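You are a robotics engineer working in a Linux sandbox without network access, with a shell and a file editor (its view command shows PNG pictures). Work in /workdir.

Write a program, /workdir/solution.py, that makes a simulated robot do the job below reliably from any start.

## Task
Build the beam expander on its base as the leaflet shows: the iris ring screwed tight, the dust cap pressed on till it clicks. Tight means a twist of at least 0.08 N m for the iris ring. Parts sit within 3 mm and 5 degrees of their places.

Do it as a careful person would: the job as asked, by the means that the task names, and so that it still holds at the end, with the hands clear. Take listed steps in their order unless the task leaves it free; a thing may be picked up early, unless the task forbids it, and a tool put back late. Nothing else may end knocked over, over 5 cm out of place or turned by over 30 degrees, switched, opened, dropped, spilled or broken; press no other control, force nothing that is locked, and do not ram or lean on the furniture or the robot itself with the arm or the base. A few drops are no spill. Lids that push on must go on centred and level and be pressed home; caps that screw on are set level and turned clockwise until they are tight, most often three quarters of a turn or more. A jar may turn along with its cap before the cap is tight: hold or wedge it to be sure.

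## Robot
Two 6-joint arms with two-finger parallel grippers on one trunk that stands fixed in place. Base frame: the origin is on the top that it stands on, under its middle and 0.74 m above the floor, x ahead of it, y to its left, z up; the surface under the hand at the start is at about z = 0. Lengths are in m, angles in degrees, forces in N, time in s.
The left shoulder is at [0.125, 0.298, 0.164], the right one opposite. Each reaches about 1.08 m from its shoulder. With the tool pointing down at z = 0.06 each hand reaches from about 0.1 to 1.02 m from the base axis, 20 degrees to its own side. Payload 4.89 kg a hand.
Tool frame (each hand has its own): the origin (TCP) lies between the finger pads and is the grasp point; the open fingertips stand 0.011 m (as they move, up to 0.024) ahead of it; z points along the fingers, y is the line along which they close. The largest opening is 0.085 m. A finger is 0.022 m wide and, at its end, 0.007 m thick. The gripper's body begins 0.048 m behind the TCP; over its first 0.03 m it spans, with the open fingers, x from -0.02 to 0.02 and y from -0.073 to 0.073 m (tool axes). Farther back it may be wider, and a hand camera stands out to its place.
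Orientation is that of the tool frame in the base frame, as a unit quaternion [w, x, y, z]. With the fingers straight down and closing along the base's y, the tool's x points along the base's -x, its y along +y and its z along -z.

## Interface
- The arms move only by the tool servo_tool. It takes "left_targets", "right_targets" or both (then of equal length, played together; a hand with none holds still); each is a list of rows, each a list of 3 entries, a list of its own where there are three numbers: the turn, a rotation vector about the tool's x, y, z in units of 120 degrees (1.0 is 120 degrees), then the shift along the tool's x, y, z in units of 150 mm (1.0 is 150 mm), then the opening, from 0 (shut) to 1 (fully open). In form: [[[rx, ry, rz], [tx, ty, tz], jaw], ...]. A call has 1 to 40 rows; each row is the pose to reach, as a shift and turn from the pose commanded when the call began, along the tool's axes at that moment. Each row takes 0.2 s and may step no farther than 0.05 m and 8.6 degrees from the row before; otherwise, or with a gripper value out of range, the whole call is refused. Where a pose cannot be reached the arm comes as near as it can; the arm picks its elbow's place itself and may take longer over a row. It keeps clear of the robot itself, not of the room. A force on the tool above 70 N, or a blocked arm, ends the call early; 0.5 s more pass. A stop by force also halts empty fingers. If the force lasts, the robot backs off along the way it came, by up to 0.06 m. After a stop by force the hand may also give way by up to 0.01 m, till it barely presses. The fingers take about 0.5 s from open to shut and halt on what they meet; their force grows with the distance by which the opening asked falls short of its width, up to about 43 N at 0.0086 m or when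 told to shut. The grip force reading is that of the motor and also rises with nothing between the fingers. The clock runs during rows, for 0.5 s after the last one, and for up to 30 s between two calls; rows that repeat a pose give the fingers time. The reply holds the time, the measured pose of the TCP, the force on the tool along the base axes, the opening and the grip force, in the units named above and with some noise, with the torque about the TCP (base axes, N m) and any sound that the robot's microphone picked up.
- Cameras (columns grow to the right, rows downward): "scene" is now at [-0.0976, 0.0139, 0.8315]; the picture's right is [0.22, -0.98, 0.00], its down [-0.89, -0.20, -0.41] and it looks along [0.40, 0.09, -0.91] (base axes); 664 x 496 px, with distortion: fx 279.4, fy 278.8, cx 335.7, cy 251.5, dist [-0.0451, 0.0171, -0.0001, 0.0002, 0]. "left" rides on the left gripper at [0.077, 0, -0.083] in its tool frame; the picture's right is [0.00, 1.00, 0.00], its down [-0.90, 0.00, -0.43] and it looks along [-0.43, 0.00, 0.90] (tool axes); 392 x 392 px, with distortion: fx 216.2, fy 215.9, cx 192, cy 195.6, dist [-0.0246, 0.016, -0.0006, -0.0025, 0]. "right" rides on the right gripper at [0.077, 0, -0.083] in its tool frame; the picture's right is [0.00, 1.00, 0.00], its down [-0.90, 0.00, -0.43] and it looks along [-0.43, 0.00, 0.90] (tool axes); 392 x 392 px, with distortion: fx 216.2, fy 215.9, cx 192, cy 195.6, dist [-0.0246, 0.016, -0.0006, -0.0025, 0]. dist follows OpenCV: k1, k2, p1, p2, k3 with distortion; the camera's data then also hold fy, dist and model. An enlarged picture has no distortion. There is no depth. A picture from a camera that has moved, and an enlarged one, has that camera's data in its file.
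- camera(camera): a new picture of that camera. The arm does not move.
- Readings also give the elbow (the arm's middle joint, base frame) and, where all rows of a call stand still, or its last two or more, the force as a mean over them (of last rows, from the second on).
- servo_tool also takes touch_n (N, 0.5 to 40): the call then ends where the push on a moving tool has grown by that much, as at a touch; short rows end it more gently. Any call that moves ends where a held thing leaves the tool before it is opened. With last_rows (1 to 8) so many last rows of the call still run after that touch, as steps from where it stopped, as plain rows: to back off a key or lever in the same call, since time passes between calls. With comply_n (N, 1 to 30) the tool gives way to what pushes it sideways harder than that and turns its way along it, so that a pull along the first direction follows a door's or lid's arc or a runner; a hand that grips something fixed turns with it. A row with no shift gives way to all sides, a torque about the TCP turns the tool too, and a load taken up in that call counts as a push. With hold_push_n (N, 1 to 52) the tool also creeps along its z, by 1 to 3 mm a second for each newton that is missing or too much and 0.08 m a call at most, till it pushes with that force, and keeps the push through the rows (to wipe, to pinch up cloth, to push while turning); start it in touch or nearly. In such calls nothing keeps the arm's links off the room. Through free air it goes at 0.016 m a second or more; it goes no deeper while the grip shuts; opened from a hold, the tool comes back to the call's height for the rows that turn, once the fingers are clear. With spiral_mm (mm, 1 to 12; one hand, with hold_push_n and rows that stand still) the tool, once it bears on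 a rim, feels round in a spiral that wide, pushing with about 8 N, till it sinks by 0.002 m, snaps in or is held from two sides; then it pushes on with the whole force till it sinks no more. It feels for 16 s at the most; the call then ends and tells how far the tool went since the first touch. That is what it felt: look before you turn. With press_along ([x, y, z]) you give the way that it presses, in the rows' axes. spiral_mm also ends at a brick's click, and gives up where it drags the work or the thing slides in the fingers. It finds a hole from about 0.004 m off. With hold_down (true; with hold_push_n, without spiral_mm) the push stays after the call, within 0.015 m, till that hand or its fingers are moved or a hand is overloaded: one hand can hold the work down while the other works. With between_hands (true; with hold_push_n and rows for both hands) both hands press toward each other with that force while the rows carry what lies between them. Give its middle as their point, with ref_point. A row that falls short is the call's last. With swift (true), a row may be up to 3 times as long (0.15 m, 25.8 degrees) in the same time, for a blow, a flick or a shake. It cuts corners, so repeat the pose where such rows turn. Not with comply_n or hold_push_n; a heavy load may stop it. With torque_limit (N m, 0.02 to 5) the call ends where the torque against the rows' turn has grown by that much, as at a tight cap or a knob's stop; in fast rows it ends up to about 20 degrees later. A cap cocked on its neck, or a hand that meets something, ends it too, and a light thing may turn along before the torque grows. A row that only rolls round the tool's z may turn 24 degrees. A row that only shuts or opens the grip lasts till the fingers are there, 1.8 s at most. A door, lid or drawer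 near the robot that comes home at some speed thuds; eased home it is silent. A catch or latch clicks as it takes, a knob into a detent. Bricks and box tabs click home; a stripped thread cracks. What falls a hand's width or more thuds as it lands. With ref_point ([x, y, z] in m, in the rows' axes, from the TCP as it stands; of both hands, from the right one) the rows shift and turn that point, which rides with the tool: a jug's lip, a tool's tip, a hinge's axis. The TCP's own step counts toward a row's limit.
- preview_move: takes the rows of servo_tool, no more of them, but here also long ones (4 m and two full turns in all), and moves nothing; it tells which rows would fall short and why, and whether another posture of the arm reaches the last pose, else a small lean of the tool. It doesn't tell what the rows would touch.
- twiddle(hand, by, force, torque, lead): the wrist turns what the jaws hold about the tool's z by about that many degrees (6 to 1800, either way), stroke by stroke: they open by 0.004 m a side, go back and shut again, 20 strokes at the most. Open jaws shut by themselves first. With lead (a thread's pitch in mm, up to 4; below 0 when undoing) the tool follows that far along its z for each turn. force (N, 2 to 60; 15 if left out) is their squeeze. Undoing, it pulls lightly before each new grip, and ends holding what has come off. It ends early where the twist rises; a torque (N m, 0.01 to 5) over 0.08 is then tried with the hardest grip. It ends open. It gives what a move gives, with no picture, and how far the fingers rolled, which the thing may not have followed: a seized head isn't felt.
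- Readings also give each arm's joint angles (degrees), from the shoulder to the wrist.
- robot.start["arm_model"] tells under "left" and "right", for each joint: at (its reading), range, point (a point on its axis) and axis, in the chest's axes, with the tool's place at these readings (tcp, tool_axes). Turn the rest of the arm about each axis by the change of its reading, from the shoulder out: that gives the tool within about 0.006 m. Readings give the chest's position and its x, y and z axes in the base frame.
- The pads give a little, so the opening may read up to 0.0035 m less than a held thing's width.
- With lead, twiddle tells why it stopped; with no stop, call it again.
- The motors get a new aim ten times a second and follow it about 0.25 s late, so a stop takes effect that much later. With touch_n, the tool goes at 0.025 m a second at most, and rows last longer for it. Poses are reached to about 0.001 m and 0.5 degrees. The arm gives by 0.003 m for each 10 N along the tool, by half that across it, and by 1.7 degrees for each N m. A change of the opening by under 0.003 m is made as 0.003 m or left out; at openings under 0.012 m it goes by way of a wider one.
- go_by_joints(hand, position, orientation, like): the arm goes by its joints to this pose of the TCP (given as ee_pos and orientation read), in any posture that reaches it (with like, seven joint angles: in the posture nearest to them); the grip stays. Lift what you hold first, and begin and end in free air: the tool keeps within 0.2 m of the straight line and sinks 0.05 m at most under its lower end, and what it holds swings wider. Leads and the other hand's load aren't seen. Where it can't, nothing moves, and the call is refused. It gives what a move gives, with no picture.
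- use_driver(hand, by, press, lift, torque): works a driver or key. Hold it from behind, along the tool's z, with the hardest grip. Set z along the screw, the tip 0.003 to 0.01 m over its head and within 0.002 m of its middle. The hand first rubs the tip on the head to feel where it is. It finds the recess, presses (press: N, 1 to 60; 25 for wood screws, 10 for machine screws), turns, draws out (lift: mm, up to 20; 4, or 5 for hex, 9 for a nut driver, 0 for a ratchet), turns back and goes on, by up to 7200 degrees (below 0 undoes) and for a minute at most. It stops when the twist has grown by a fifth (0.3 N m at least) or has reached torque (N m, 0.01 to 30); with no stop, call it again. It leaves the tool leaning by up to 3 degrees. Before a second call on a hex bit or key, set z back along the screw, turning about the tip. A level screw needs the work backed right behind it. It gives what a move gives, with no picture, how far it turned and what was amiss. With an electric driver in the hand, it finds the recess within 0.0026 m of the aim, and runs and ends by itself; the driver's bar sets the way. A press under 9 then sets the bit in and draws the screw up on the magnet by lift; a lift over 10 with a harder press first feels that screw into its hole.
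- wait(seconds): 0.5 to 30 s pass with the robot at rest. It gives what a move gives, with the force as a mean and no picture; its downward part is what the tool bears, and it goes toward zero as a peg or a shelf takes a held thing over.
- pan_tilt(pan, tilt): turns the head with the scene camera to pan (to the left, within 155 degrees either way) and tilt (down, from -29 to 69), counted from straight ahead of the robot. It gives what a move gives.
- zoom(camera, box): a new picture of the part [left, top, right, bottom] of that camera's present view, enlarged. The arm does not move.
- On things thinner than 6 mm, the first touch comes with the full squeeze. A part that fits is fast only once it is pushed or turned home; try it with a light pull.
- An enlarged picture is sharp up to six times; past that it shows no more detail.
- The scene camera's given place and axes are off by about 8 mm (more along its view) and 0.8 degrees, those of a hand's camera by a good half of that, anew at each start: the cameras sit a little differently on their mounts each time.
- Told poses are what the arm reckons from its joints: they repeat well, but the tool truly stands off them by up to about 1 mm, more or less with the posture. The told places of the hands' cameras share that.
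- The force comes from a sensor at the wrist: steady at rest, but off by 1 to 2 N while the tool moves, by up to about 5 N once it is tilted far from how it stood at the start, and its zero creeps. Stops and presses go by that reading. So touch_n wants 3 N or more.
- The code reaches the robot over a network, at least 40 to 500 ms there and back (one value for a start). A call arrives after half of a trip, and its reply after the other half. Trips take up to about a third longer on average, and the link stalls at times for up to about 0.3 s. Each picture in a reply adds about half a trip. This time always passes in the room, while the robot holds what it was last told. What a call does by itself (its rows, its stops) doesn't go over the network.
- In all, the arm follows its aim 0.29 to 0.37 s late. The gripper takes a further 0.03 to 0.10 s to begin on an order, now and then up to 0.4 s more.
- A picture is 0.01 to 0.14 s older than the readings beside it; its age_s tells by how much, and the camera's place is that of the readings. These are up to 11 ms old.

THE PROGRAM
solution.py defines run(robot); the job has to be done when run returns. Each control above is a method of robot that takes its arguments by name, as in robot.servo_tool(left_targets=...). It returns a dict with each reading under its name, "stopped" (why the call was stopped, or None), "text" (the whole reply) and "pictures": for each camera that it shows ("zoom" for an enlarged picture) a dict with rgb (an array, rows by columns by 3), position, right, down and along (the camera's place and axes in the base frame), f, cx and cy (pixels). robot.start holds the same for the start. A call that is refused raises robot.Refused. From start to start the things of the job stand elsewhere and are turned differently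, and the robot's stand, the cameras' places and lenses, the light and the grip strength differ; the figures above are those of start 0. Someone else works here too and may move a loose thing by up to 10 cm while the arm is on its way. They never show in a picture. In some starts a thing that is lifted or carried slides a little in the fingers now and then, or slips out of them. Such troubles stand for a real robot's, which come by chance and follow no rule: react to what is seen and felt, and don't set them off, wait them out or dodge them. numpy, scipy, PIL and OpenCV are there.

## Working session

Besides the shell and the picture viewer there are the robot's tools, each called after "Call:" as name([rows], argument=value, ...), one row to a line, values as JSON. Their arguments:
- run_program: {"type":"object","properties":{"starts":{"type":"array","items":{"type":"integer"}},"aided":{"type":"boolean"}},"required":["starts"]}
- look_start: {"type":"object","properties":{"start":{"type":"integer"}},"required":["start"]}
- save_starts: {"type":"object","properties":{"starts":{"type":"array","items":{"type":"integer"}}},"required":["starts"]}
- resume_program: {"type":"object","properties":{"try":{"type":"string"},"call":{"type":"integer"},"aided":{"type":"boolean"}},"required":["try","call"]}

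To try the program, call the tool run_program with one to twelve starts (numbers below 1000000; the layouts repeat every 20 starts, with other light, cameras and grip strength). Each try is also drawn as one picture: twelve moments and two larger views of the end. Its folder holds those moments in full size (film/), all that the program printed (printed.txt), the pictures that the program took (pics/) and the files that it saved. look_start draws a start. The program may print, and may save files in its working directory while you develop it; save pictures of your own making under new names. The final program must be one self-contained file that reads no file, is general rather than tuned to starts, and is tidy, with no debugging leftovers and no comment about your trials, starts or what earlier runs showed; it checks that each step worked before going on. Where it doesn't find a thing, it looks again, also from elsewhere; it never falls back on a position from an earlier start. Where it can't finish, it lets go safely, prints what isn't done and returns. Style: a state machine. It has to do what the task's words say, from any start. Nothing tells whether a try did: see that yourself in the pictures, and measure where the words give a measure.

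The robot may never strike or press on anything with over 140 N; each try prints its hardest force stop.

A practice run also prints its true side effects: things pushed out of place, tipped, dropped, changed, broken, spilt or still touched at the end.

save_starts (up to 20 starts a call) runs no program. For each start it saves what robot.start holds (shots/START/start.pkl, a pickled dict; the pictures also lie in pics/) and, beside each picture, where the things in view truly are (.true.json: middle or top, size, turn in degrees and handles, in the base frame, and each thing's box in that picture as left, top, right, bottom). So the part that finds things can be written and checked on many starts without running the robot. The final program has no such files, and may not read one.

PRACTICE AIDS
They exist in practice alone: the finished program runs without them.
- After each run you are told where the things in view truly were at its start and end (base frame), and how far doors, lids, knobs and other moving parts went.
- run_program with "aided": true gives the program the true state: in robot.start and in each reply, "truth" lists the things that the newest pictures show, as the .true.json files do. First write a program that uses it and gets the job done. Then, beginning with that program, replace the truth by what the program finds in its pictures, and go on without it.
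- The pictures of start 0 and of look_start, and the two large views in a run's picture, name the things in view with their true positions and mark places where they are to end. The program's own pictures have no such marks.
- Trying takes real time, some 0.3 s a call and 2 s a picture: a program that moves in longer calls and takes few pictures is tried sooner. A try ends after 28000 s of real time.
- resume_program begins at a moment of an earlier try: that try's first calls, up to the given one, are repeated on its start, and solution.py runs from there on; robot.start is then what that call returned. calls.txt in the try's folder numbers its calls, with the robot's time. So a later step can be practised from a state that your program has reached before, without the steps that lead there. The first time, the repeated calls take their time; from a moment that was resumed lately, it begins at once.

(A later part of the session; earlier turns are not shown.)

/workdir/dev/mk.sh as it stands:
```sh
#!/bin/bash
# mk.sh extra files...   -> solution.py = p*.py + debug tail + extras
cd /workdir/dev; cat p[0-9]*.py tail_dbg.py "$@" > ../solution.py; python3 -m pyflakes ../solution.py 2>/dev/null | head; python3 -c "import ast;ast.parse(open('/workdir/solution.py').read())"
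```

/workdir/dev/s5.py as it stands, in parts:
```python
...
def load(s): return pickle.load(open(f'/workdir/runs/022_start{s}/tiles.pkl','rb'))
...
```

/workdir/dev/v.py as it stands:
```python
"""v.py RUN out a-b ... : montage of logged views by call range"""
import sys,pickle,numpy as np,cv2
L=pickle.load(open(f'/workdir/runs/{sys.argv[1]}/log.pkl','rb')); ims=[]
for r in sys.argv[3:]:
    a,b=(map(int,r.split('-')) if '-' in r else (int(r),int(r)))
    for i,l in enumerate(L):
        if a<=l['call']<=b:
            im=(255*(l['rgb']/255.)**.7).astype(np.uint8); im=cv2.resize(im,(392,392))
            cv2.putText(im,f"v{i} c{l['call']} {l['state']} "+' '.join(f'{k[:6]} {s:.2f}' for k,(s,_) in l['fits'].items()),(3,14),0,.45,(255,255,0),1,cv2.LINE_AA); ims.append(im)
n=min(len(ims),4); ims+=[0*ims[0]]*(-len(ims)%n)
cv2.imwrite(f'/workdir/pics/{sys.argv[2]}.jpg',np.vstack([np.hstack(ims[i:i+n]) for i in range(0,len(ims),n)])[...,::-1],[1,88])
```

Call:
resume_program(try="runs/043_start50", call=202)

```text
start 50: the program ran to its end; ended at 498 s after 44 calls; force stops 0; side effects: none; picture: runs/044_start50/film.png
truly, at the start (base frame, m): fibre port base middle [0.242, 0.084, 0.027], turned -176.0 degrees; cage rod middle [0.403, 0.193, 0.067], turned -115.0 degrees; cage rod middle [0.388, 0.162, 0.067], turned -115.0 degrees; cage rod middle [0.374, 0.131, 0.067], turned -115.0 degrees; cage rod middle [0.359, 0.1, 0.067], turned -115.0 degrees; green lens cell middle [0.386, -0.253, 0.007], turned -140.0 degrees; short lens tube middle [0.364, 0.012, 0.008], turned -102.0 degrees; red cage plate middle [0.124, -0.074, 0.006], turned 81.0 degrees; gold waveplate cell middle [0.312, -0.242, 0.007], turned -105.0 degrees;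 long lens tube middle [0.306, -0.126, 0.015], turned -177.0 degrees; blue cage plate middle [0.332, -0.434, 0.006], turned 163.0 degrees; purple lens cell middle [0.374, -0.152, 0.007], turned 14.0 degrees; short lens tube middle [0.135, -0.151, 0.008], turned -54.0 degrees; silver end plate middle [0.214, 0.207, 0.01], turned -116.0 degrees; iris ring middle [0.344, -0.323, 0.011], turned 50.0 degrees; dust cap middle [0.256, -0.157, 0.007], turned -103.0 degrees
truly, at the end (base frame, m): fibre port base middle [0.242, 0.084, 0.027], turned -176.0 degrees; cage rod middle [0.255, 0.1, 0.089], turned 169.0 degrees; cage rod middle [0.228, 0.068, 0.089], turned -116.0 degrees; cage rod middle [0.257, 0.07, 0.089], turned -161.0 degrees; cage rod middle [0.226, 0.098, 0.089], turned 154.0 degrees; green lens cell middle [0.242, 0.084, 0.056], turned -91.0 degrees; short lens tube middle [0.364, 0.012, 0.008], turned -102.0 degrees; red cage plate middle [0.124, -0.074, 0.006], turned 81.0 degrees; gold waveplate cell middle [0.312, -0.242, 0.007], turned -105.0 degrees; long lens tube middle [0.306, -0.126, 0.015], turned -177.0 degrees; blue cage plate middle [0.332, -0.434, 0.006], turned 163.0 degrees; purple lens cell middle [0.374, -0.152, 0.007], turned 14.0 degrees; short lens tube middle [0.242, 0.084, 0.062], turned -51.0 degrees; silver end plate middle [0.214, 0.207, 0.01], turned -116.0 degrees; iris ring middle [0.344, -0.323, 0.011], turned 50.0 degrees; dust cap middle [0.256, -0.157, 0.007], turned -103.0 degrees
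calls 246 looks 10 MB 150 cpu 18
```

```bash
cd /workdir/dev; ./mk.sh; df -h /workdir | tail -1; du -sh /workdir/runs
```

```text
/dev/vda        252G  8.4G   73G  11% /
7.0G	/workdir/runs
```

Call:
run_program(starts=[56,58,59,60,61,62])

```text
start 56: the program ran to its end; ended at 961 s after 383 calls; force stops 0; side effects: none; picture: runs/045_start56/film.png
truly, at the start (base frame, m): fibre port base middle [0.168, 0.046, 0.027], turned -18.0 degrees; cage rod middle [0.315, 0.219, 0.067], turned -68.0 degrees; cage rod middle [0.328, 0.188, 0.067], turned -68.0 degrees; cage rod middle [0.341, 0.156, 0.067], turned -68.0 degrees; cage rod middle [0.354, 0.125, 0.067], turned -68.0 degrees; green lens cell middle [0.387, -0.141, 0.007], turned 52.0 degrees; short lens tube middle [0.281, 0.012, 0.008], turned 64.0 degrees; red cage plate middle [0.216, 0.22, 0.006], turned 30.0 degrees; gold waveplate cell middle [0.098, -0.224, 0.007], turned -167.0 degrees; long lens tube middle [0.192, -0.191, 0.015], turned 81.0 degrees; blue cage plate middle [0.267, -0.363, 0.006], turned -36.0 degrees; purple lens cell middle [0.416, -0.012, 0.007], turned 160.0 degrees; short lens tube middle [0.36, -0.033, 0.008], turned -52.0 degrees; silver end plate middle [0.177, -0.129, 0.01], turned 133.0 degrees; iris ring middle [0.249, -0.121, 0.011], turned 48.0 degrees; dust cap middle [0.415, -0.261, 0.007], turned 14.0 degrees
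truly, at the end (base frame, m): fibre port base middle [0.168, 0.046, 0.027], turned -18.0 degrees; cage rod middle [0.187, 0.056, 0.089], turned -110.0 degrees; cage rod middle [0.159, 0.065, 0.089], turned -175.0 degrees; cage rod middle [0.149, 0.037, 0.089], turned -92.0 degrees; red cage plate middle [0.168, 0.046, 0.075], turned -19.0 degrees; blue cage plate middle [0.168, 0.047, 0.118], turned -19.0 degrees; silver end plate middle [0.169, 0.046, 0.149], turned 161.0 degrees; iris ring middle [0.169, 0.046, 0.163], turned 59.0 degrees; dust cap middle [0.169, 0.046, 0.173], turned 84.0 degrees
calls 383 looks 112 MB 294 cpu 61

start 58: the program ran to its end; ended at 945 s after 410 calls; force stops 0; side effects: none; picture: runs/045_start58/film.png
truly, at the start (base frame, m): fibre port base middle [0.28, 0.045, 0.027], turned -20.0 degrees; cage rod middle [0.371, 0.257, 0.067], turned -86.0 degrees; cage rod middle [0.373, 0.223, 0.067], turned -86.0 degrees; cage rod middle [0.376, 0.189, 0.067], turned -86.0 degrees; cage rod middle [0.378, 0.156, 0.067], turned -86.0 degrees; green lens cell middle [0.298, -0.24, 0.007], turned -107.0 degrees; short lens tube middle [0.283, 0.416, 0.008], turned -109.0 degrees; red cage plate middle [0.399, -0.074, 0.006], turned 105.0 degrees; gold waveplate cell middle [0.226, -0.156, 0.007], turned -147.0 degrees; long lens tube middle [0.532, -0.21, 0.015], turned 79.0 degrees; blue cage plate middle [0.214, -0.268, 0.006], turned 14.0 degrees; purple lens cell middle [0.326, -0.16, 0.007], turned 30.0 degrees; short lens tube middle [0.301, 0.174, 0.008], turned -66.0 degrees; silver end plate middle [0.174, 0.205, 0.01], turned -124.0 degrees; iris ring middle [0.385, -0.268, 0.011], turned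 -80.0 degrees; dust cap middle [0.112, 0.009, 0.007], turned 3.0 degrees
truly, at the end (base frame, m): fibre port base middle [0.28, 0.045, 0.027], turned -20.0 degrees; cage rod middle [0.289, 0.026, 0.089], turned -49.0 degrees; cage rod middle [0.261, 0.036, 0.089], turned -123.0 degrees; cage rod middle [0.271, 0.064, 0.089], turned -155.0 degrees; short lens tube middle [0.28, 0.045, 0.061], turned -40.0 degrees; red cage plate middle [0.28, 0.045, 0.075], turned 69.0 degrees; long lens tube middle [0.281, 0.045, 0.096], turned -148.0 degrees; blue cage plate middle [0.281, 0.045, 0.118], turned 70.0 degrees; short lens tube middle [0.281, 0.045, 0.132], turned -55.0 degrees; silver end plate middle [0.281, 0.045, 0.149], turned -110.0 degrees; iris ring middle [0.281, 0.045, 0.163], turned -25.0 degrees; dust cap middle [0.281, 0.045, 0.173], turned 73.0 degrees
calls 410 looks 114 MB 291 cpu 56

start 59: the program ran to its end; ended at 906 s after 386 calls; force stops 0; side effects: none; picture: runs/045_start59/film.png
truly, at the start (base frame, m): fibre port base middle [0.311, -0.03, 0.027], turned -87.0 degrees; cage rod middle [0.453, 0.177, 0.067], turned -103.0 degrees; cage rod middle [0.445, 0.143, 0.067], turned -103.0 degrees; cage rod middle [0.438, 0.11, 0.067], turned -103.0 degrees; cage rod middle [0.43, 0.077, 0.067], turned -103.0 degrees; green lens cell middle [0.26, -0.384, 0.007], turned 71.0 degrees; short lens tube middle [0.381, 0.235, 0.008], turned -103.0 degrees; red cage plate middle [0.204, -0.082, 0.006], turned -67.0 degrees; gold waveplate cell middle [0.404, -0.385, 0.007], turned 161.0 degrees; long lens tube middle [0.435, -0.131, 0.015], turned -57.0 degrees; blue cage plate middle [0.294, 0.085, 0.006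], turned 146.0 degrees; purple lens cell middle [0.421, -0.004, 0.007], turned -85.0 degrees; short lens tube middle [0.206, 0.204, 0.008], turned 149.0 degrees; silver end plate middle [0.146, 0.07, 0.01], turned 160.0 degrees; iris ring middle [0.367, -0.172, 0.011], turned -74.0 degrees; dust cap middle [0.332, -0.418, 0.007], turned -172.0 degrees
truly, at the end (base frame, m): fibre port base middle [0.311, -0.03, 0.027], turned -87.0 degrees; cage rod middle [0.298, -0.046, 0.089], turned -127.0 degrees; cage rod middle [0.296, -0.016, 0.089], turned -2.0 degrees; cage rod middle [0.326, -0.014, 0.089], turned -101.0 degrees; cage rod middle [0.328, -0.044, 0.089], turned -58.0 degrees; short lens tube middle [0.311, -0.03, 0.061], turned -126.0 degrees; red cage plate middle [0.312, -0.03, 0.075], turned -87.0 degrees; long lens tube middle [0.312, -0.03, 0.096], turned -78.0 degrees; blue cage plate middle [0.312, -0.03, 0.118], turned 95.0 degrees; purple lens cell middle [0.312, -0.03, 0.126], turned -140.0 degrees; silver end plate middle [0.312, -0.03, 0.149], turned -176.0 degrees; iris ring middle [0.312, -0.03, 0.163], turned -55.0 degrees; dust cap middle [0.312, -0.03, 0.173], turned 116.0 degrees
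calls 386 looks 109 MB 293 cpu 52

start 60: the program ran to its end; ended at 988 s after 442 calls; force stops 0; side effects: none; picture: runs/045_start60/film.png
truly, at the start (base frame, m): fibre port base middle [0.155, 0.068, 0.027], turned -172.0 degrees; cage rod middle [0.384, 0.317, 0.067], turned -123.0 degrees; cage rod middle [0.365, 0.288, 0.067], turned -123.0 degrees; cage rod middle [0.347, 0.26, 0.067], turned -123.0 degrees; cage rod middle [0.328, 0.231, 0.067], turned -123.0 degrees; green lens cell middle [0.247, -0.228, 0.007], turned -37.0 degrees; short lens tube middle [0.247, 0.201, 0.008], turned 76.0 degrees; red cage plate middle [0.333, 0.109, 0.006], turned 96.0 degrees; gold waveplate cell middle [0.239, -0.124, 0.007], turned -30.0 degrees; long lens tube middle [0.264, 0.273, 0.015], turned -9.0 degrees; blue cage plate middle [0.416, -0.229, 0.006], turned 46.0 degrees; purple lens cell middle [0.34, -0.121, 0.007], turned 94.0 degrees; short lens tube middle [0.163, -0.067, 0.008], turned -81.0 degrees; silver end plate middle [0.378, 0.452, 0.01], turned 163.0 degrees; iris ring middle [0.126, -0.159, 0.011], turned -82.0 degrees; dust cap middle [0.342, 0.015, 0.007], turned -131.0 degrees
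truly, at the end (base frame, m): fibre port base middle [0.235, 0.048, 0.027], turned -169.0 degrees; cage rod middle [0.223, 0.03, 0.089], turned 153.0 degrees; cage rod middle [0.253, 0.036, 0.089], turned -152.0 degrees; cage rod middle [0.247, 0.065, 0.089], turned 114.0 degrees; cage rod middle [0.218, 0.06, 0.089], turned -139.0 degrees; short lens tube middle [0.235, 0.048, 0.132], turned 33.0 degrees; red cage plate middle [0.235, 0.048, 0.075], turned 10.0 degrees; long lens tube middle [0.235, 0.048, 0.096], turned -57.0 degrees; blue cage plate middle [0.235, 0.048, 0.118], turned 11.0 degrees; silver end plate middle [0.235, 0.048, 0.149], turned 11.0 degrees; iris ring middle [0.235, 0.048, 0.163], turned -57.0 degrees; dust cap middle [0.235, 0.048, 0.173], turned -120.0 degrees
the left camera saw the base too seldom
calls 442 looks 123 MB 300 cpu 80

start 61: the program ran to its end; ended at 867 s after 383 calls; force stops 0; side effects: none; picture: runs/045_start61/film.png
truly, at the start (base frame, m): fibre port base middle [0.183, 0.041, 0.027], turned 24.0 degrees; cage rod middle [0.356, 0.291, 0.067], turned -99.0 degrees; cage rod middle [0.351, 0.257, 0.067], turned -99.0 degrees; cage rod middle [0.345, 0.224, 0.067], turned -99.0 degrees; cage rod middle [0.34, 0.19, 0.067], turned -99.0 degrees; green lens cell middle [0.12, -0.107, 0.007], turned -17.0 degrees; short lens tube middle [0.384, 0.102, 0.008], turned -152.0 degrees; red cage plate middle [0.244, 0.218, 0.006], turned 65.0 degrees; gold waveplate cell middle [0.145, -0.245, 0.007], turned 112.0 degrees; long lens tube middle [0.241, -0.396, 0.015], turned 12.0 degrees; blue cage plate middle [0.332, -0.002, 0.006], turned 162.0 degrees; purple lens cell middle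 [0.313, -0.168, 0.007], turned -54.0 degrees; short lens tube middle [0.338, -0.081, 0.008], turned 101.0 degrees; silver end plate middle [0.17, 0.236, 0.01], turned 78.0 degrees; iris ring middle [0.44, -0.123, 0.011], turned 101.0 degrees; dust cap middle [0.19, -0.133, 0.007], turned -92.0 degrees
truly, at the end (base frame, m): fibre port base middle [0.183, 0.041, 0.027], turned 24.0 degrees; cage rod middle [0.203, 0.033, 0.089], turned -20.0 degrees; cage rod middle [0.176, 0.021, 0.089], turned -48.0 degrees; cage rod middle [0.163, 0.048, 0.089], turned -137.0 degrees; short lens tube middle [0.183, 0.04, 0.061], turned -143.0 degrees; red cage plate middle [0.183, 0.041, 0.075], turned 115.0 degrees; blue cage plate middle [0.183, 0.04, 0.118], turned 116.0 degrees; short lens tube middle [0.183, 0.041, 0.132], turned 82.0 degrees; silver end plate middle [0.183, 0.04, 0.149], turned 25.0 degrees; iris ring middle [0.183, 0.04, 0.163], turned 156.0 degrees; dust cap middle [0.183, 0.04, 0.173], turned -81.0 degrees
calls 383 looks 108 MB 291 cpu 53

start 62: the program ran to its end; ended at 1055 s after 394 calls; force stops 0; side effects: none; picture: runs/045_start62/film.png
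truly, at the start (base frame, m): fibre port base middle [0.416, -0.145, 0.027], turned 81.0 degrees; cage rod middle [0.386, 0.218, 0.067], turned -65.0 degrees; cage rod middle [0.4, 0.188, 0.067], turned -65.0 degrees; cage rod middle [0.414, 0.157, 0.067], turned -65.0 degrees; cage rod middle [0.428, 0.126, 0.067], turned -65.0 degrees; green lens cell middle [0.36, 0.008, 0.007], turned 97.0 degrees; short lens tube middle [0.256, -0.176, 0.008], turned -11.0 degrees; red cage plate middle [0.228, -0.074, 0.006], turned -95.0 degrees; gold waveplate cell middle [0.288, 0.102, 0.007], turned 81.0 degrees; long lens tube middle [0.367, -0.287, 0.015], turned 83.0 degrees; blue cage plate middle [0.289, -0.403, 0.006], turned 145.0 degrees; purple lens cell middle [0.205, 0.015, 0.007], turned 155.0 degrees; short lens tube middle [0.146, -0.015, 0.008], turned -59.0 degrees; silver end plate middle [0.265, 0.211, 0.01], turned 42.0 degrees; iris ring middle [0.264, -0.278, 0.011], turned -22.0 degrees; dust cap middle [0.292, -0.045, 0.007], turned 166.0 degrees
truly, at the end (base frame, m): fibre port base middle [0.416, -0.145, 0.027], turned 81.0 degrees; cage rod middle [0.433, -0.133, 0.089], turned -9.0 degrees; cage rod middle [0.403, -0.128, 0.089], turned -139.0 degrees; cage rod middle [0.399, -0.158, 0.089], turned -83.0 degrees; cage rod middle [0.428, -0.163, 0.089], turned -110.0 degrees; green lens cell middle [0.416, -0.145, 0.056], turned 73.0 degrees; short lens tube middle [0.416, -0.145, 0.061], turned -16.0 degrees; red cage plate middle [0.416, -0.145, 0.075], turned 81.0 degrees; gold waveplate cell middle [0.416, -0.145, 0.084], turned 104.0 degrees; long lens tube middle [0.416, -0.145, 0.096], turned 119.0 degrees; blue cage plate middle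 [0.416, -0.146, 0.118], turned 82.0 degrees; silver end plate middle [0.416, -0.146, 0.149], turned 81.0 degrees; iris ring middle [0.416, -0.146, 0.163], turned -16.0 degrees; dust cap middle [0.416, -0.146, 0.173], turned 158.0 degrees
calls 394 looks 111 MB 291 cpu 58
```

```bash
cd /workdir; for s in 56 58 59 60 61 62; do echo "== $s"; grep -v "stopped in row.*touch\|stopped in row.*push" runs/045_start$s/trace.txt | grep -i "trouble\|search\|rescue\|relay\|heard\|slid\|reach\|twiddle" | grep -v "heard: tap\|heard: tick" | sed -E 's/ +/ /g' | cut -c1-230; awk '/INSERT/{n=0} /feel True/{n++} /CHECK|SCREW|PRESS/{if(n>1)printf "%s x%d; ", $0, n; n=0}' runs/045_start$s/trace.txt; echo; grep "load moved" runs/045_start$s/trace.txt | python3 -c "
import sys,re,numpy as np
for l in sys.stdin:
    v=[float(x) for x in re.findall(r'-?\d+\.?\d*',l.split('moved')[1])]
    if abs(v[2])>1.5 or max(map(abs,v[3:6]))>2.5: print('   ',re.sub(' +',' ',l.strip())[:120])"; grep -o "seated [0-9.]*" runs/045_start$s/trace.txt | cut -d' ' -f2 | tr '\n' ' '; echo; done
```

```text
== 56
[346 t853] twiddle | fingers rolled: 1060.0 / strokes: 7
[347 t875] twiddle | fingers rolled: 24.0 / strokes: 2 / stopped: the twist at the wrist rose to the torque asked for
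[378 t943] servo_tool | heard: snap
[84 t207] CHECK 0 green lens cell right x2; 
0.85 0.83 0.85 0.89 0.97 0.86 0.87 0.86 0.87 0.94 0.86 0.86 0.79 0.81 0.74 
== 58
[234 t474] move right [ 534.22 -207.94 15. ] pitch 0 yaw -60 tilt 20 20 RELAY cpu 0.8
[362 t818] twiddle | fingers rolled: 1060.0 / strokes: 7
[363 t840] twiddle | fingers rolled: 33.0 / strokes: 2 / stopped: the twist at the wrist rose to the torque asked for
[371 t859] move right [112.8 7.43 6.5 ] pitch 0 yaw -15 tilt 35 35 RELAY cpu 0.9
[405 t928] servo_tool | heard: snap

0.81 0.69 0.82 0.88 0.99 0.82 0.91 0.91 0.87 0.94 0.84 0.89 0.81 0.86 0.81 
== 59
[346 t783] twiddle | fingers rolled: 1040.0 / strokes: 7
[347 t807] twiddle | fingers rolled: 43.0 / strokes: 2 / stopped: the twist at the wrist rose to the torque asked for
[381 t890] servo_tool | heard: snap

0.77 0.77 0.88 0.97 0.89 0.82 0.92 0.86 0.87 0.9 0.88 0.88 0.82 0.81 0.72 
== 60
[47 t99] TROUBLE Trouble('the left camera saw the base too seldom') at [108. 69.6 114.1]
[407 t895] twiddle | fingers rolled: 1050.0 / strokes: 7
[408 t918] twiddle | fingers rolled: 34.0 / strokes: 2 / stopped: the twist at the wrist rose to the torque asked for
[437 t972] servo_tool | heard: snap
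[139 t298] CHECK 0 green lens cell left x2; 
0.8 0.79 0.91 0.63 0.92 0.88 0.71 0.84 0.85 0.93 0.83 0.78 0.84 0.81 0.75 
== 61
[349 t772] twiddle | fingers rolled: 1050.0 / strokes: 7
[350 t795] twiddle | fingers rolled: 34.0 / strokes: 2 / stopped: the twist at the wrist rose to the torque asked for
[378 t849] servo_tool | heard: snap

0.83 0.78 0.82 0.9 0.97 0.94 0.7 0.86 0.88 0.87 0.85 0.87 0.82 0.88 0.82 
== 62
[293 t729] move left [141.13 -12.31 7.5 ] pitch 0 yaw -60 tilt 20 20 RELAY cpu 0.9
[359 t945] twiddle | fingers rolled: 1040.0 / strokes: 7
[360 t969] twiddle | fingers rolled: 44.0 / strokes: 2 / stopped: the twist at the wrist rose to the torque asked for
[389 t1036] servo_tool | heard: snap

0.78 0.71 0.79 0.96 0.76 0.76 0.59 0.78 0.8 0.9 0.79 0.74 0.7 0.79 0.71 
```

Call:
run_program(starts=[63,64,65,66,67,68])

```text
start 63: the program ran to its end; ended at 1352 s after 572 calls; force stops 0; side effects: none; picture: runs/046_start63/film.png
truly, at the start (base frame, m): fibre port base middle [0.277, -0.005, 0.027], turned 106.0 degrees; cage rod middle [0.373, 0.2, 0.067], turned -102.0 degrees; cage rod middle [0.365, 0.167, 0.067], turned -102.0 degrees; cage rod middle [0.358, 0.133, 0.067], turned -102.0 degrees; cage rod middle [0.351, 0.1, 0.067], turned -102.0 degrees; green lens cell middle [0.169, 0.078, 0.007], turned 119.0 degrees; short lens tube middle [0.248, 0.233, 0.008], turned -56.0 degrees; red cage plate middle [0.204, 0.139, 0.006], turned -7.0 degrees; gold waveplate cell middle [0.161, -0.072, 0.007], turned -58.0 degrees; long lens tube middle [0.402, -0.082, 0.015], turned -102.0 degrees; blue cage plate middle [0.27, -0.318, 0.006], turned -37.0 degrees; purple lens cell middle [0.189, -0.242, 0.007], turned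 -55.0 degrees; short lens tube middle [0.139, -0.122, 0.008], turned 84.0 degrees; silver end plate middle [0.393, 0.001, 0.01], turned -148.0 degrees; iris ring middle [0.347, -0.162, 0.011], turned 109.0 degrees; dust cap middle [0.292, -0.166, 0.007], turned -177.0 degrees
truly, at the end (base frame, m): fibre port base middle [0.266, 0.056, 0.027], turned 103.0 degrees; cage rod middle [0.248, 0.067, 0.089], turned -103.0 degrees; cage rod middle [0.256, 0.037, 0.089], turned -60.0 degrees; cage rod middle [0.285, 0.044, 0.089], turned -148.0 degrees; cage rod middle [0.278, 0.074, 0.089], turned -82.0 degrees; red cage plate middle [0.266, 0.055, 0.075], turned 13.0 degrees; long lens tube middle [0.267, 0.055, 0.096], turned -106.0 degrees; blue cage plate middle [0.267, 0.055, 0.118], turned -76.0 degrees; silver end plate middle [0.267, 0.055, 0.149], turned -76.0 degrees; iris ring middle [0.267, 0.055, 0.163], turned 92.0 degrees; dust cap middle [0.267, 0.055, 0.173], turned -163.0 degrees
the left camera saw the base too seldom
the base is not where it was
the base is not where it was
the base is not where it was
the base is not where it was
the base is not where it was
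the purple lens cell slipped out of the fingers
calls 572 looks 142 MB 348 cpu 94

start 64: the program ran to its end; ended at 1072 s after 448 calls; force stops 0; side effects: none; picture: runs/046_start64/film.png
truly, at the start (base frame, m): fibre port base middle [0.294, -0.025, 0.027], turned -80.0 degrees; cage rod middle [0.278, 0.218, 0.067], turned -97.0 degrees; cage rod middle [0.273, 0.185, 0.067], turned -97.0 degrees; cage rod middle [0.269, 0.151, 0.067], turned -97.0 degrees; cage rod middle [0.265, 0.117, 0.067], turned -97.0 degrees; green lens cell middle [0.178, -0.356, 0.007], turned 44.0 degrees; short lens tube middle [0.104, 0.187, 0.008], turned -8.0 degrees; red cage plate middle [0.166, 0.062, 0.006], turned 61.0 degrees; gold waveplate cell middle [0.138, -0.209, 0.007], turned 54.0 degrees; long lens tube middle [0.222, -0.184, 0.015], turned 11.0 degrees; blue cage plate middle [0.288, -0.179, 0.006], turned 3.0 degrees; purple lens cell middle [0.338, 0.107, 0.007], turned -66.0 degrees; short lens tube middle [0.06, 0.102, 0.008], turned -24.0 degrees; silver end plate middle [0.321, 0.303, 0.01], turned -133.0 degrees; iris ring middle [0.11, -0.081, 0.011], turned 168.0 degrees; dust cap middle [0.08, -0.14, 0.007], turned 177.0 degrees
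truly, at the end (base frame, m): fibre port base middle [0.294, -0.025, 0.027], turned -80.0 degrees; cage rod middle [0.306, -0.008, 0.089], turned -55.0 degrees; cage rod middle [0.277, -0.013, 0.089], turned -148.0 degrees; cage rod middle [0.282, -0.043, 0.089], turned -84.0 degrees; red cage plate middle [0.294, -0.025, 0.075], turned 100.0 degrees; long lens tube middle [0.294, -0.025, 0.096], turned -26.0 degrees; blue cage plate middle [0.294, -0.026, 0.118], turned 11.0 degrees; silver end plate middle [0.294, -0.026, 0.149], turned 101.0 degrees; iris ring middle [0.294, -0.026, 0.163], turned 116.0 degrees; dust cap middle [0.294, -0.026, 0.173], turned 174.0 degrees
the right arm fell short of its goal
the gold waveplate cell slipped out of the fingers
calls 448 looks 113 MB 328 cpu 73

start 65: the program ran to its end; ended at 1192 s after 471 calls; force stops 0; side effects: none; picture: runs/046_start65/film.png
truly, at the start (base frame, m): fibre port base middle [0.338, -0.043, 0.027], turned -87.0 degrees; cage rod middle [0.387, 0.212, 0.067], turned -119.0 degrees; cage rod middle [0.371, 0.182, 0.067], turned -119.0 degrees; cage rod middle [0.355, 0.152, 0.067], turned -119.0 degrees; cage rod middle [0.338, 0.123, 0.067], turned -119.0 degrees; green lens cell middle [0.265, -0.3, 0.007], turned 10.0 degrees; short lens tube middle [0.158, 0.236, 0.008], turned 18.0 degrees; red cage plate middle [0.312, 0.353, 0.006], turned 162.0 degrees; gold waveplate cell middle [0.151, -0.108, 0.007], turned -114.0 degrees; long lens tube middle [0.489, -0.349, 0.015], turned 8.0 degrees; blue cage plate middle [0.288, -0.201, 0.006], turned -120.0 degrees; purple lens cell middle [0.233, -0.076, 0.007], turned -30.0 degrees; short lens tube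 middle [0.392, -0.239, 0.008], turned 33.0 degrees; silver end plate middle [0.167, 0.15, 0.01], turned 114.0 degrees; iris ring middle [0.431, -0.147, 0.011], turned 147.0 degrees; dust cap middle [0.437, 0.037, 0.007], turned 73.0 degrees
truly, at the end (base frame, m): fibre port base middle [0.338, -0.043, 0.027], turned -87.0 degrees; cage rod middle [0.354, -0.057, 0.089], turned 153.0 degrees; cage rod middle [0.323, -0.029, 0.089], turned -159.0 degrees; cage rod middle [0.324, -0.058, 0.089], turned -99.0 degrees; red cage plate middle [0.339, -0.043, 0.075], turned 93.0 degrees; long lens tube middle [0.339, -0.042, 0.096], turned 26.0 degrees; blue cage plate middle [0.339, -0.043, 0.118], turned -176.0 degrees; silver end plate middle [0.339, -0.043, 0.149], turned 93.0 degrees; iris ring middle [0.339, -0.043, 0.163], turned 168.0 degrees; dust cap middle [0.339, -0.043, 0.173], turned 107.0 degrees
the cage rod slipped out of the fingers
the blue cage plate slipped out of the fingers
calls 471 looks 116 MB 438 cpu 65

start 66: the program ran to its end; ended at 1507 s after 686 calls; force stops 0; side effects: none; picture: runs/046_start66/film.png
truly, at the start (base frame, m): fibre port base middle [0.357, -0.059, 0.027], turned -164.0 degrees; cage rod middle [0.272, 0.25, 0.067], turned -75.0 degrees; cage rod middle [0.281, 0.217, 0.067], turned -75.0 degrees; cage rod middle [0.29, 0.184, 0.067], turned -75.0 degrees; cage rod middle [0.299, 0.151, 0.067], turned -75.0 degrees; short lens tube middle [0.095, 0.219, 0.008], turned 137.0 degrees; red cage plate middle [0.161, -0.103, 0.006], turned 55.0 degrees; gold waveplate cell middle [0.279, -0.372, 0.007], turned 162.0 degrees; long lens tube middle [0.344, -0.373, 0.015], turned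 -153.0 degrees; blue cage plate middle [0.177, -0.031, 0.006], turned 15.0 degrees; purple lens cell middle [0.285, -0.241, 0.007], turned -13.0 degrees; short lens tube middle [0.073, -0.07, 0.008], turned -76.0 degrees; silver end plate middle [0.463, 0.249, 0.01], turned -131.0 degrees; iris ring middle [0.33, -0.294, 0.011], turned -15.0 degrees; dust cap middle [0.239, -0.139, 0.007], turned 81.0 degrees; expander leaflet middle [0.555, -0.061, 0.133], turned -87.0 degrees
truly, at the end (base frame, m): fibre port base middle [0.357, -0.059, 0.027], turned -164.0 degrees; cage rod middle [0.347, -0.078, 0.089], turned -134.0 degrees; cage rod middle [0.338, -0.049, 0.089], turned 166.0 degrees; cage rod middle [0.367, -0.04, 0.089], turned 81.0 degrees; red cage plate middle [0.357, -0.059, 0.075], turned -163.0 degrees; blue cage plate middle [0.357, -0.059, 0.118], turned -72.0 degrees; silver end plate middle [0.357, -0.059, 0.149], turned 107.0 degrees; iris ring middle [0.357, -0.059, 0.163], turned 2.0 degrees; dust cap middle [0.357, -0.059, 0.173], turned 98.0 degrees
the cage rod slipped out of the fingers
the cage rod does not go in
the cage rod does not go in
the left arm fell short of its goal
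the cage rod is not seen in the fingers
the left arm fell short of its goal
the cage rod is not seen in the fingers
the left arm fell short of its goal
the cage rod does not go in
the base is not where it was
calls 686 looks 203 MB 476 cpu 97

start 67: the program ran to its end; ended at 987 s after 430 calls; force stops 0; side effects: none; picture: runs/046_start67/film.png
truly, at the start (base frame, m): fibre port base middle [0.161, -0.045, 0.027], turned -104.0 degrees; cage rod middle [0.3, 0.145, 0.067], turned -82.0 degrees; cage rod middle [0.305, 0.112, 0.067], turned -82.0 degrees; cage rod middle [0.31, 0.078, 0.067], turned -82.0 degrees; cage rod middle [0.315, 0.044, 0.067], turned -82.0 degrees; green lens cell middle [0.307, -0.253, 0.007], turned 35.0 degrees; short lens tube middle [0.431, 0.234, 0.008], turned -103.0 degrees; red cage plate middle [0.111, 0.146, 0.006], turned 96.0 degrees; long lens tube middle [0.381, -0.243, 0.015], turned 5.0 degrees; blue cage plate middle [0.449, -0.339, 0.006], turned 28.0 degrees; purple lens cell middle [0.265, -0.136, 0.007], turned -110.0 degrees; short lens tube middle [0.309, -0.063, 0.008], turned -67.0 degrees; silver end plate middle [0.253, 0.35, 0.01], turned 100.0 degrees; iris ring middle [0.179, -0.269, 0.011], turned -122.0 degrees; dust cap middle [0.387, 0.009, 0.007], turned -17.0 degrees; expander leaflet middle [0.537, -0.067, 0.133], turned -89.0 degrees
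truly, at the end (base frame, m): fibre port base middle [0.161, -0.045, 0.027], turned -104.0 degrees; cage rod middle [0.179, -0.034, 0.089], turned -88.0 degrees; cage rod middle [0.15, -0.027, 0.089], turned -176.0 degrees; cage rod middle [0.143, -0.056, 0.089], turned -103.0 degrees; short lens tube middle [0.162, -0.045, 0.132], turned -83.0 degrees; red cage plate middle [0.161, -0.045, 0.075], turned 166.0 degrees; blue cage plate middle [0.161, -0.045, 0.118], turned -102.0 degrees; silver end plate middle [0.161, -0.045, 0.149], turned 77.0 degrees; iris ring middle [0.161, -0.045, 0.163], turned -103.0 degrees; dust cap middle [0.161, -0.045, 0.173], turned -74.0 degrees
the right arm fell short of its goal
calls 430 looks 116 MB 327 cpu 60

start 68: the program ran to its end; ended at 3374 s after 1315 calls; force stops 0; side effects: none; picture: runs/046_start68/film.png
truly, at the start (base frame, m): fibre port base middle [0.305, 0.08, 0.027], turned -90.0 degrees; cage rod middle [0.377, 0.346, 0.067], turned -61.0 degrees; cage rod middle [0.393, 0.316, 0.067], turned -61.0 degrees; cage rod middle [0.409, 0.286, 0.067], turned -61.0 degrees; cage rod middle [0.426, 0.256, 0.067], turned -61.0 degrees; green lens cell middle [0.229, -0.019, 0.007], turned -114.0 degrees; short lens tube middle [0.173, 0.237, 0.008], turned 173.0 degrees; red cage plate middle [0.378, 0.451, 0.006], turned -113.0 degrees; gold waveplate cell middle [0.321, -0.067, 0.007], turned -157.0 degrees; long lens tube middle [0.415, 0.062, 0.015], turned -141.0 degrees; blue cage plate middle [0.398, -0.048, 0.006], turned -156.0 degrees; purple lens cell middle [0.285, 0.174, 0.007], turned -155.0 degrees; short lens tube middle [0.255, -0.164, 0.008], turned -110.0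 degrees; silver end plate middle [0.302, 0.272, 0.01], turned 151.0 degrees; iris ring middle [0.316, -0.237, 0.011], turned 66.0 degrees; dust cap middle [0.152, 0.051, 0.007], turned -130.0 degrees
truly, at the end (base frame, m): fibre port base middle [0.305, 0.08, 0.027], turned -90.0 degrees; cage rod middle [0.29, 0.065, 0.089], turned -16.0 degrees; cage rod middle [0.29, 0.095, 0.089], turned -165.0 degrees; cage rod middle [0.32, 0.095, 0.089], turned 104.0 degrees; cage rod middle [0.32, 0.065, 0.089], turned 45.0 degrees; short lens tube middle [0.173, 0.237, 0.008], turned 173.0 degrees; red cage plate middle [0.305, 0.08, 0.075], turned -180.0 degrees; gold waveplate cell middle [0.305, 0.08, 0.086], turned -110.0 degrees; long lens tube middle [0.415, 0.062, 0.015], turned -141.0 degrees; blue cage plate middle [0.398, -0.048, 0.006], turned -156.0 degrees; purple lens cell middle [0.285, 0.174, 0.007], turned -155.0 degrees; silver end plate middle [0.302, 0.272, 0.01], turned 151.0 degrees; iris ring middle [0.316, -0.237, 0.011], turned 66.0 degrees; dust cap middle [0.152, 0.051, 0.007], turned -130.0 degrees
the gold waveplate cell is not on its seat
the gold waveplate cell is nowhere to be seen
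the gold waveplate cell is nowhere to be seen
the gold waveplate cell is nowhere to be seen
the gold waveplate cell is nowhere to be seen
the gold waveplate cell is nowhere to be seen
the gold waveplate cell is nowhere to be seen
the gold waveplate cell is nowhere to be seen
the gold waveplate cell is nowhere to be seen
the gold waveplate cell is nowhere to be seen
the gold waveplate cell is nowhere to be seen
the gold waveplate cell is nowhere to be seen
the gold waveplate cell is nowhere to be seen
the gold waveplate cell is nowhere to be seen
the gold waveplate cell is nowhere to be seen
not done: gold waveplate cell
not done: long lens tube
not done: blue cage plate
not done: purple lens cell
not done: short lens tube
not done: silver end plate
not done: iris ring
not done: dust cap
calls 1315 looks 348 MB 457 cpu 257
```

```bash
cd /workdir; grep -n "gold" runs/046_start68/trace.txt | head -12; awk '{c=substr($1,2)+0} c>=205 && c<=262' runs/046_start68/trace.txt | sed -E 's/ +/ /g; s/loose \[.*\] base/loose.. base/' | cut -c1-200
```

```text
2:[20 t21]     loose [('cage', 436, 258, 66, 0), ('cage', 420, 288, 66, 0), ('cage', 403, 317, 66, 0), ('cage', 386, 347, 66, 0), ('iris', 331, -236, 11, 0), ('blue', 411, -46, 6, 0), ('red', 386, 451, 6, 0), ('gold', 334, -66, 7, 0), ('green', 242, -20, 7, 0), ('short', 270, -163, 8, 0), ('dust', 165, 50, 6, 0), ('short', 184, 236, 8, 0), ('long', 428, 64, 15, 0), ('purple', 296, 175, 7, 0), ('silver', 313, 272, 10, 0)] base [316.99  80.56   0.  ] missing [] strays []
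95:[224 t471] PLAN 7 gold waveplate cell left
97:[224 t471] PICK 7 gold waveplate cell left
99:[232 t486] CARRY 7 gold waveplate cell left
103:[237 t495] LET_IN 7 gold waveplate cell left
105:[240 t505] CHECK 7 gold waveplate cell left
108:[242 t506]   TROUBLE Trouble('the gold waveplate cell is not on its seat') at [339.8  79.6 194.4]
109:[242 t506] RECOVER 7 gold waveplate cell left
110:[244 t510] SURVEY 7 gold waveplate cell left
111:[263 t523]     loose [('iris', 319, -237, 11, 0), ('blue', 399, -47, 6, 0), ('dust', 153, 49, 6, 0), ('short', 172, 235, 8, 0), ('purple', 284, 174, 7, 0), ('long', 416, 63, 15, 0), ('silver', 301, 272, 10, 0)] base [305.43  80.07   0.11] missing ['gold waveplate cell'] strays []
112:[263 t523] PLAN 7 gold waveplate cell left
113:[263 t523] INSPECT 7 gold waveplate cell left
[209 t436] feel False to goal [ 0.35 -0.94 -0.61] F [1.5 0.1 1.5]
[213 t441] CARRY 6 red cage plate left
[215 t448] load moved [-0.31 -0.01 0.03] [ 0.05 0.1 -0.16] mid in tool [-0.63 -0.01 25.57]
[216 t448] tower moved [ 0.14 -0.16 -0.14] 0.28
[218 t454] feel False to goal [-0.06 0.18 0.08] F [0.4 0.2 0.3]
[218 t454] INSERT 6 red cage plate left
[220 t465] feel True to goal [ 0.14 -0.42 4.08] F [0. 0.6 1.4]
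[222 t469] CHECK 6 red cage plate left
[224 t471] tower moved [-0.03 -0.19 -0.05] 0.15
[224 t471] seated 0.72 {'tower': 0.57, 'RED': 0.72}
[224 t471] PLAN 7 gold waveplate cell left
[224 t471] move left [322.39 -66.27 7. ] pitch 0 yaw -45 tilt 0 0 seat cpu 0.7
[224 t471] PICK 7 gold waveplate cell left
[228 t481] feel False to goal [-0.19 -0.67 0.11] F [-0.2 0.1 0.7]
[232 t486] CARRY 7 gold waveplate cell left
[234 t492] load moved [-0.05 -0.06 -0.11] [-0.2 0.1 0. ] mid in tool [ 0.15 -0.03 26.6 ]
[235 t492] tower moved [ 0.18 -0.03 0.11] 0.11
[237 t495] feel False to goal [ 0.27 -0.07 -0.39] F [-0.1 -0.2 -0.9]
[237 t495] LET_IN 7 gold waveplate cell left
[238 t501] feel False to goal [0.27 0.43 0.02] F [-0.4 -0.1 0.4]
[240 t505] CHECK 7 gold waveplate cell left
[242 t506] tower moved [-0.01 0.34 0.31] -0.4
[242 t506] seated 0.0 {'tower': 0.69, 'GOLD': 0.93}
[242 t506] TROUBLE Trouble('the gold waveplate cell is not on its seat') at [339.8 79.6 194.4]
[242 t506] RECOVER 7 gold waveplate cell left
[244 t510] SURVEY 7 gold waveplate cell left
```

```bash
cd /workdir; python3 dev/v.py 046_start68 out 234-235 242 265-268; python3 - <<'E'
import pickle,numpy as np
np.set_printoptions(suppress=True,precision=2)
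L=pickle.load(open('/workdir/runs/046_start68/log.pkl','rb'))
for l in L:
    if l['state'] in('check','inspect') and 'GOLD' in l['fits']:
        s,T=l['fits']['GOLD']; print(l['call'],round(s,2),T[:3,3],T[:3,2]*57.3)
E
```

```text
242 0.93 [305.51  79.93  80.03] [-5.82  2.93 56.93]
267 0.91 [306.72  79.6   79.54] [-9.53  5.5  56.23]
337 0.95 [306.38  79.25  78.56] [-10.11   5.85  56.1 ]
405 0.83 [306.79  79.2   78.91] [-10.19   5.26  56.14]
479 0.92 [306.45  79.99  80.07] [-8.55  4.1  56.51]
555 0.88 [306.09  79.52  78.66] [-9.68  6.02 56.15]
631 0.88 [306.92  78.98  78.74] [-10.27   5.55  56.1 ]
705 0.91 [306.33  79.18  79.17] [-10.18   6.14  56.05]
785 0.91 [307.01  79.17  78.54] [-10.09   5.63  56.12]
862 0.42 [306.94  79.72  76.03] [-9.73  2.85 56.4 ]
939 0.66 [306.76  79.96  78.99] [-9.14  2.07 56.53]
1015 0.93 [306.28  79.11  79.22] [-10.22   5.95  56.07]
1090 0.89 [306.73  79.52  79.69] [-9.54  5.52 56.23]
1166 0.95 [306.47  79.46  78.62] [-10.15   5.87  56.09]
1246 0.71 [306.42  79.98  77.94] [-8.29  3.51 56.59]
```

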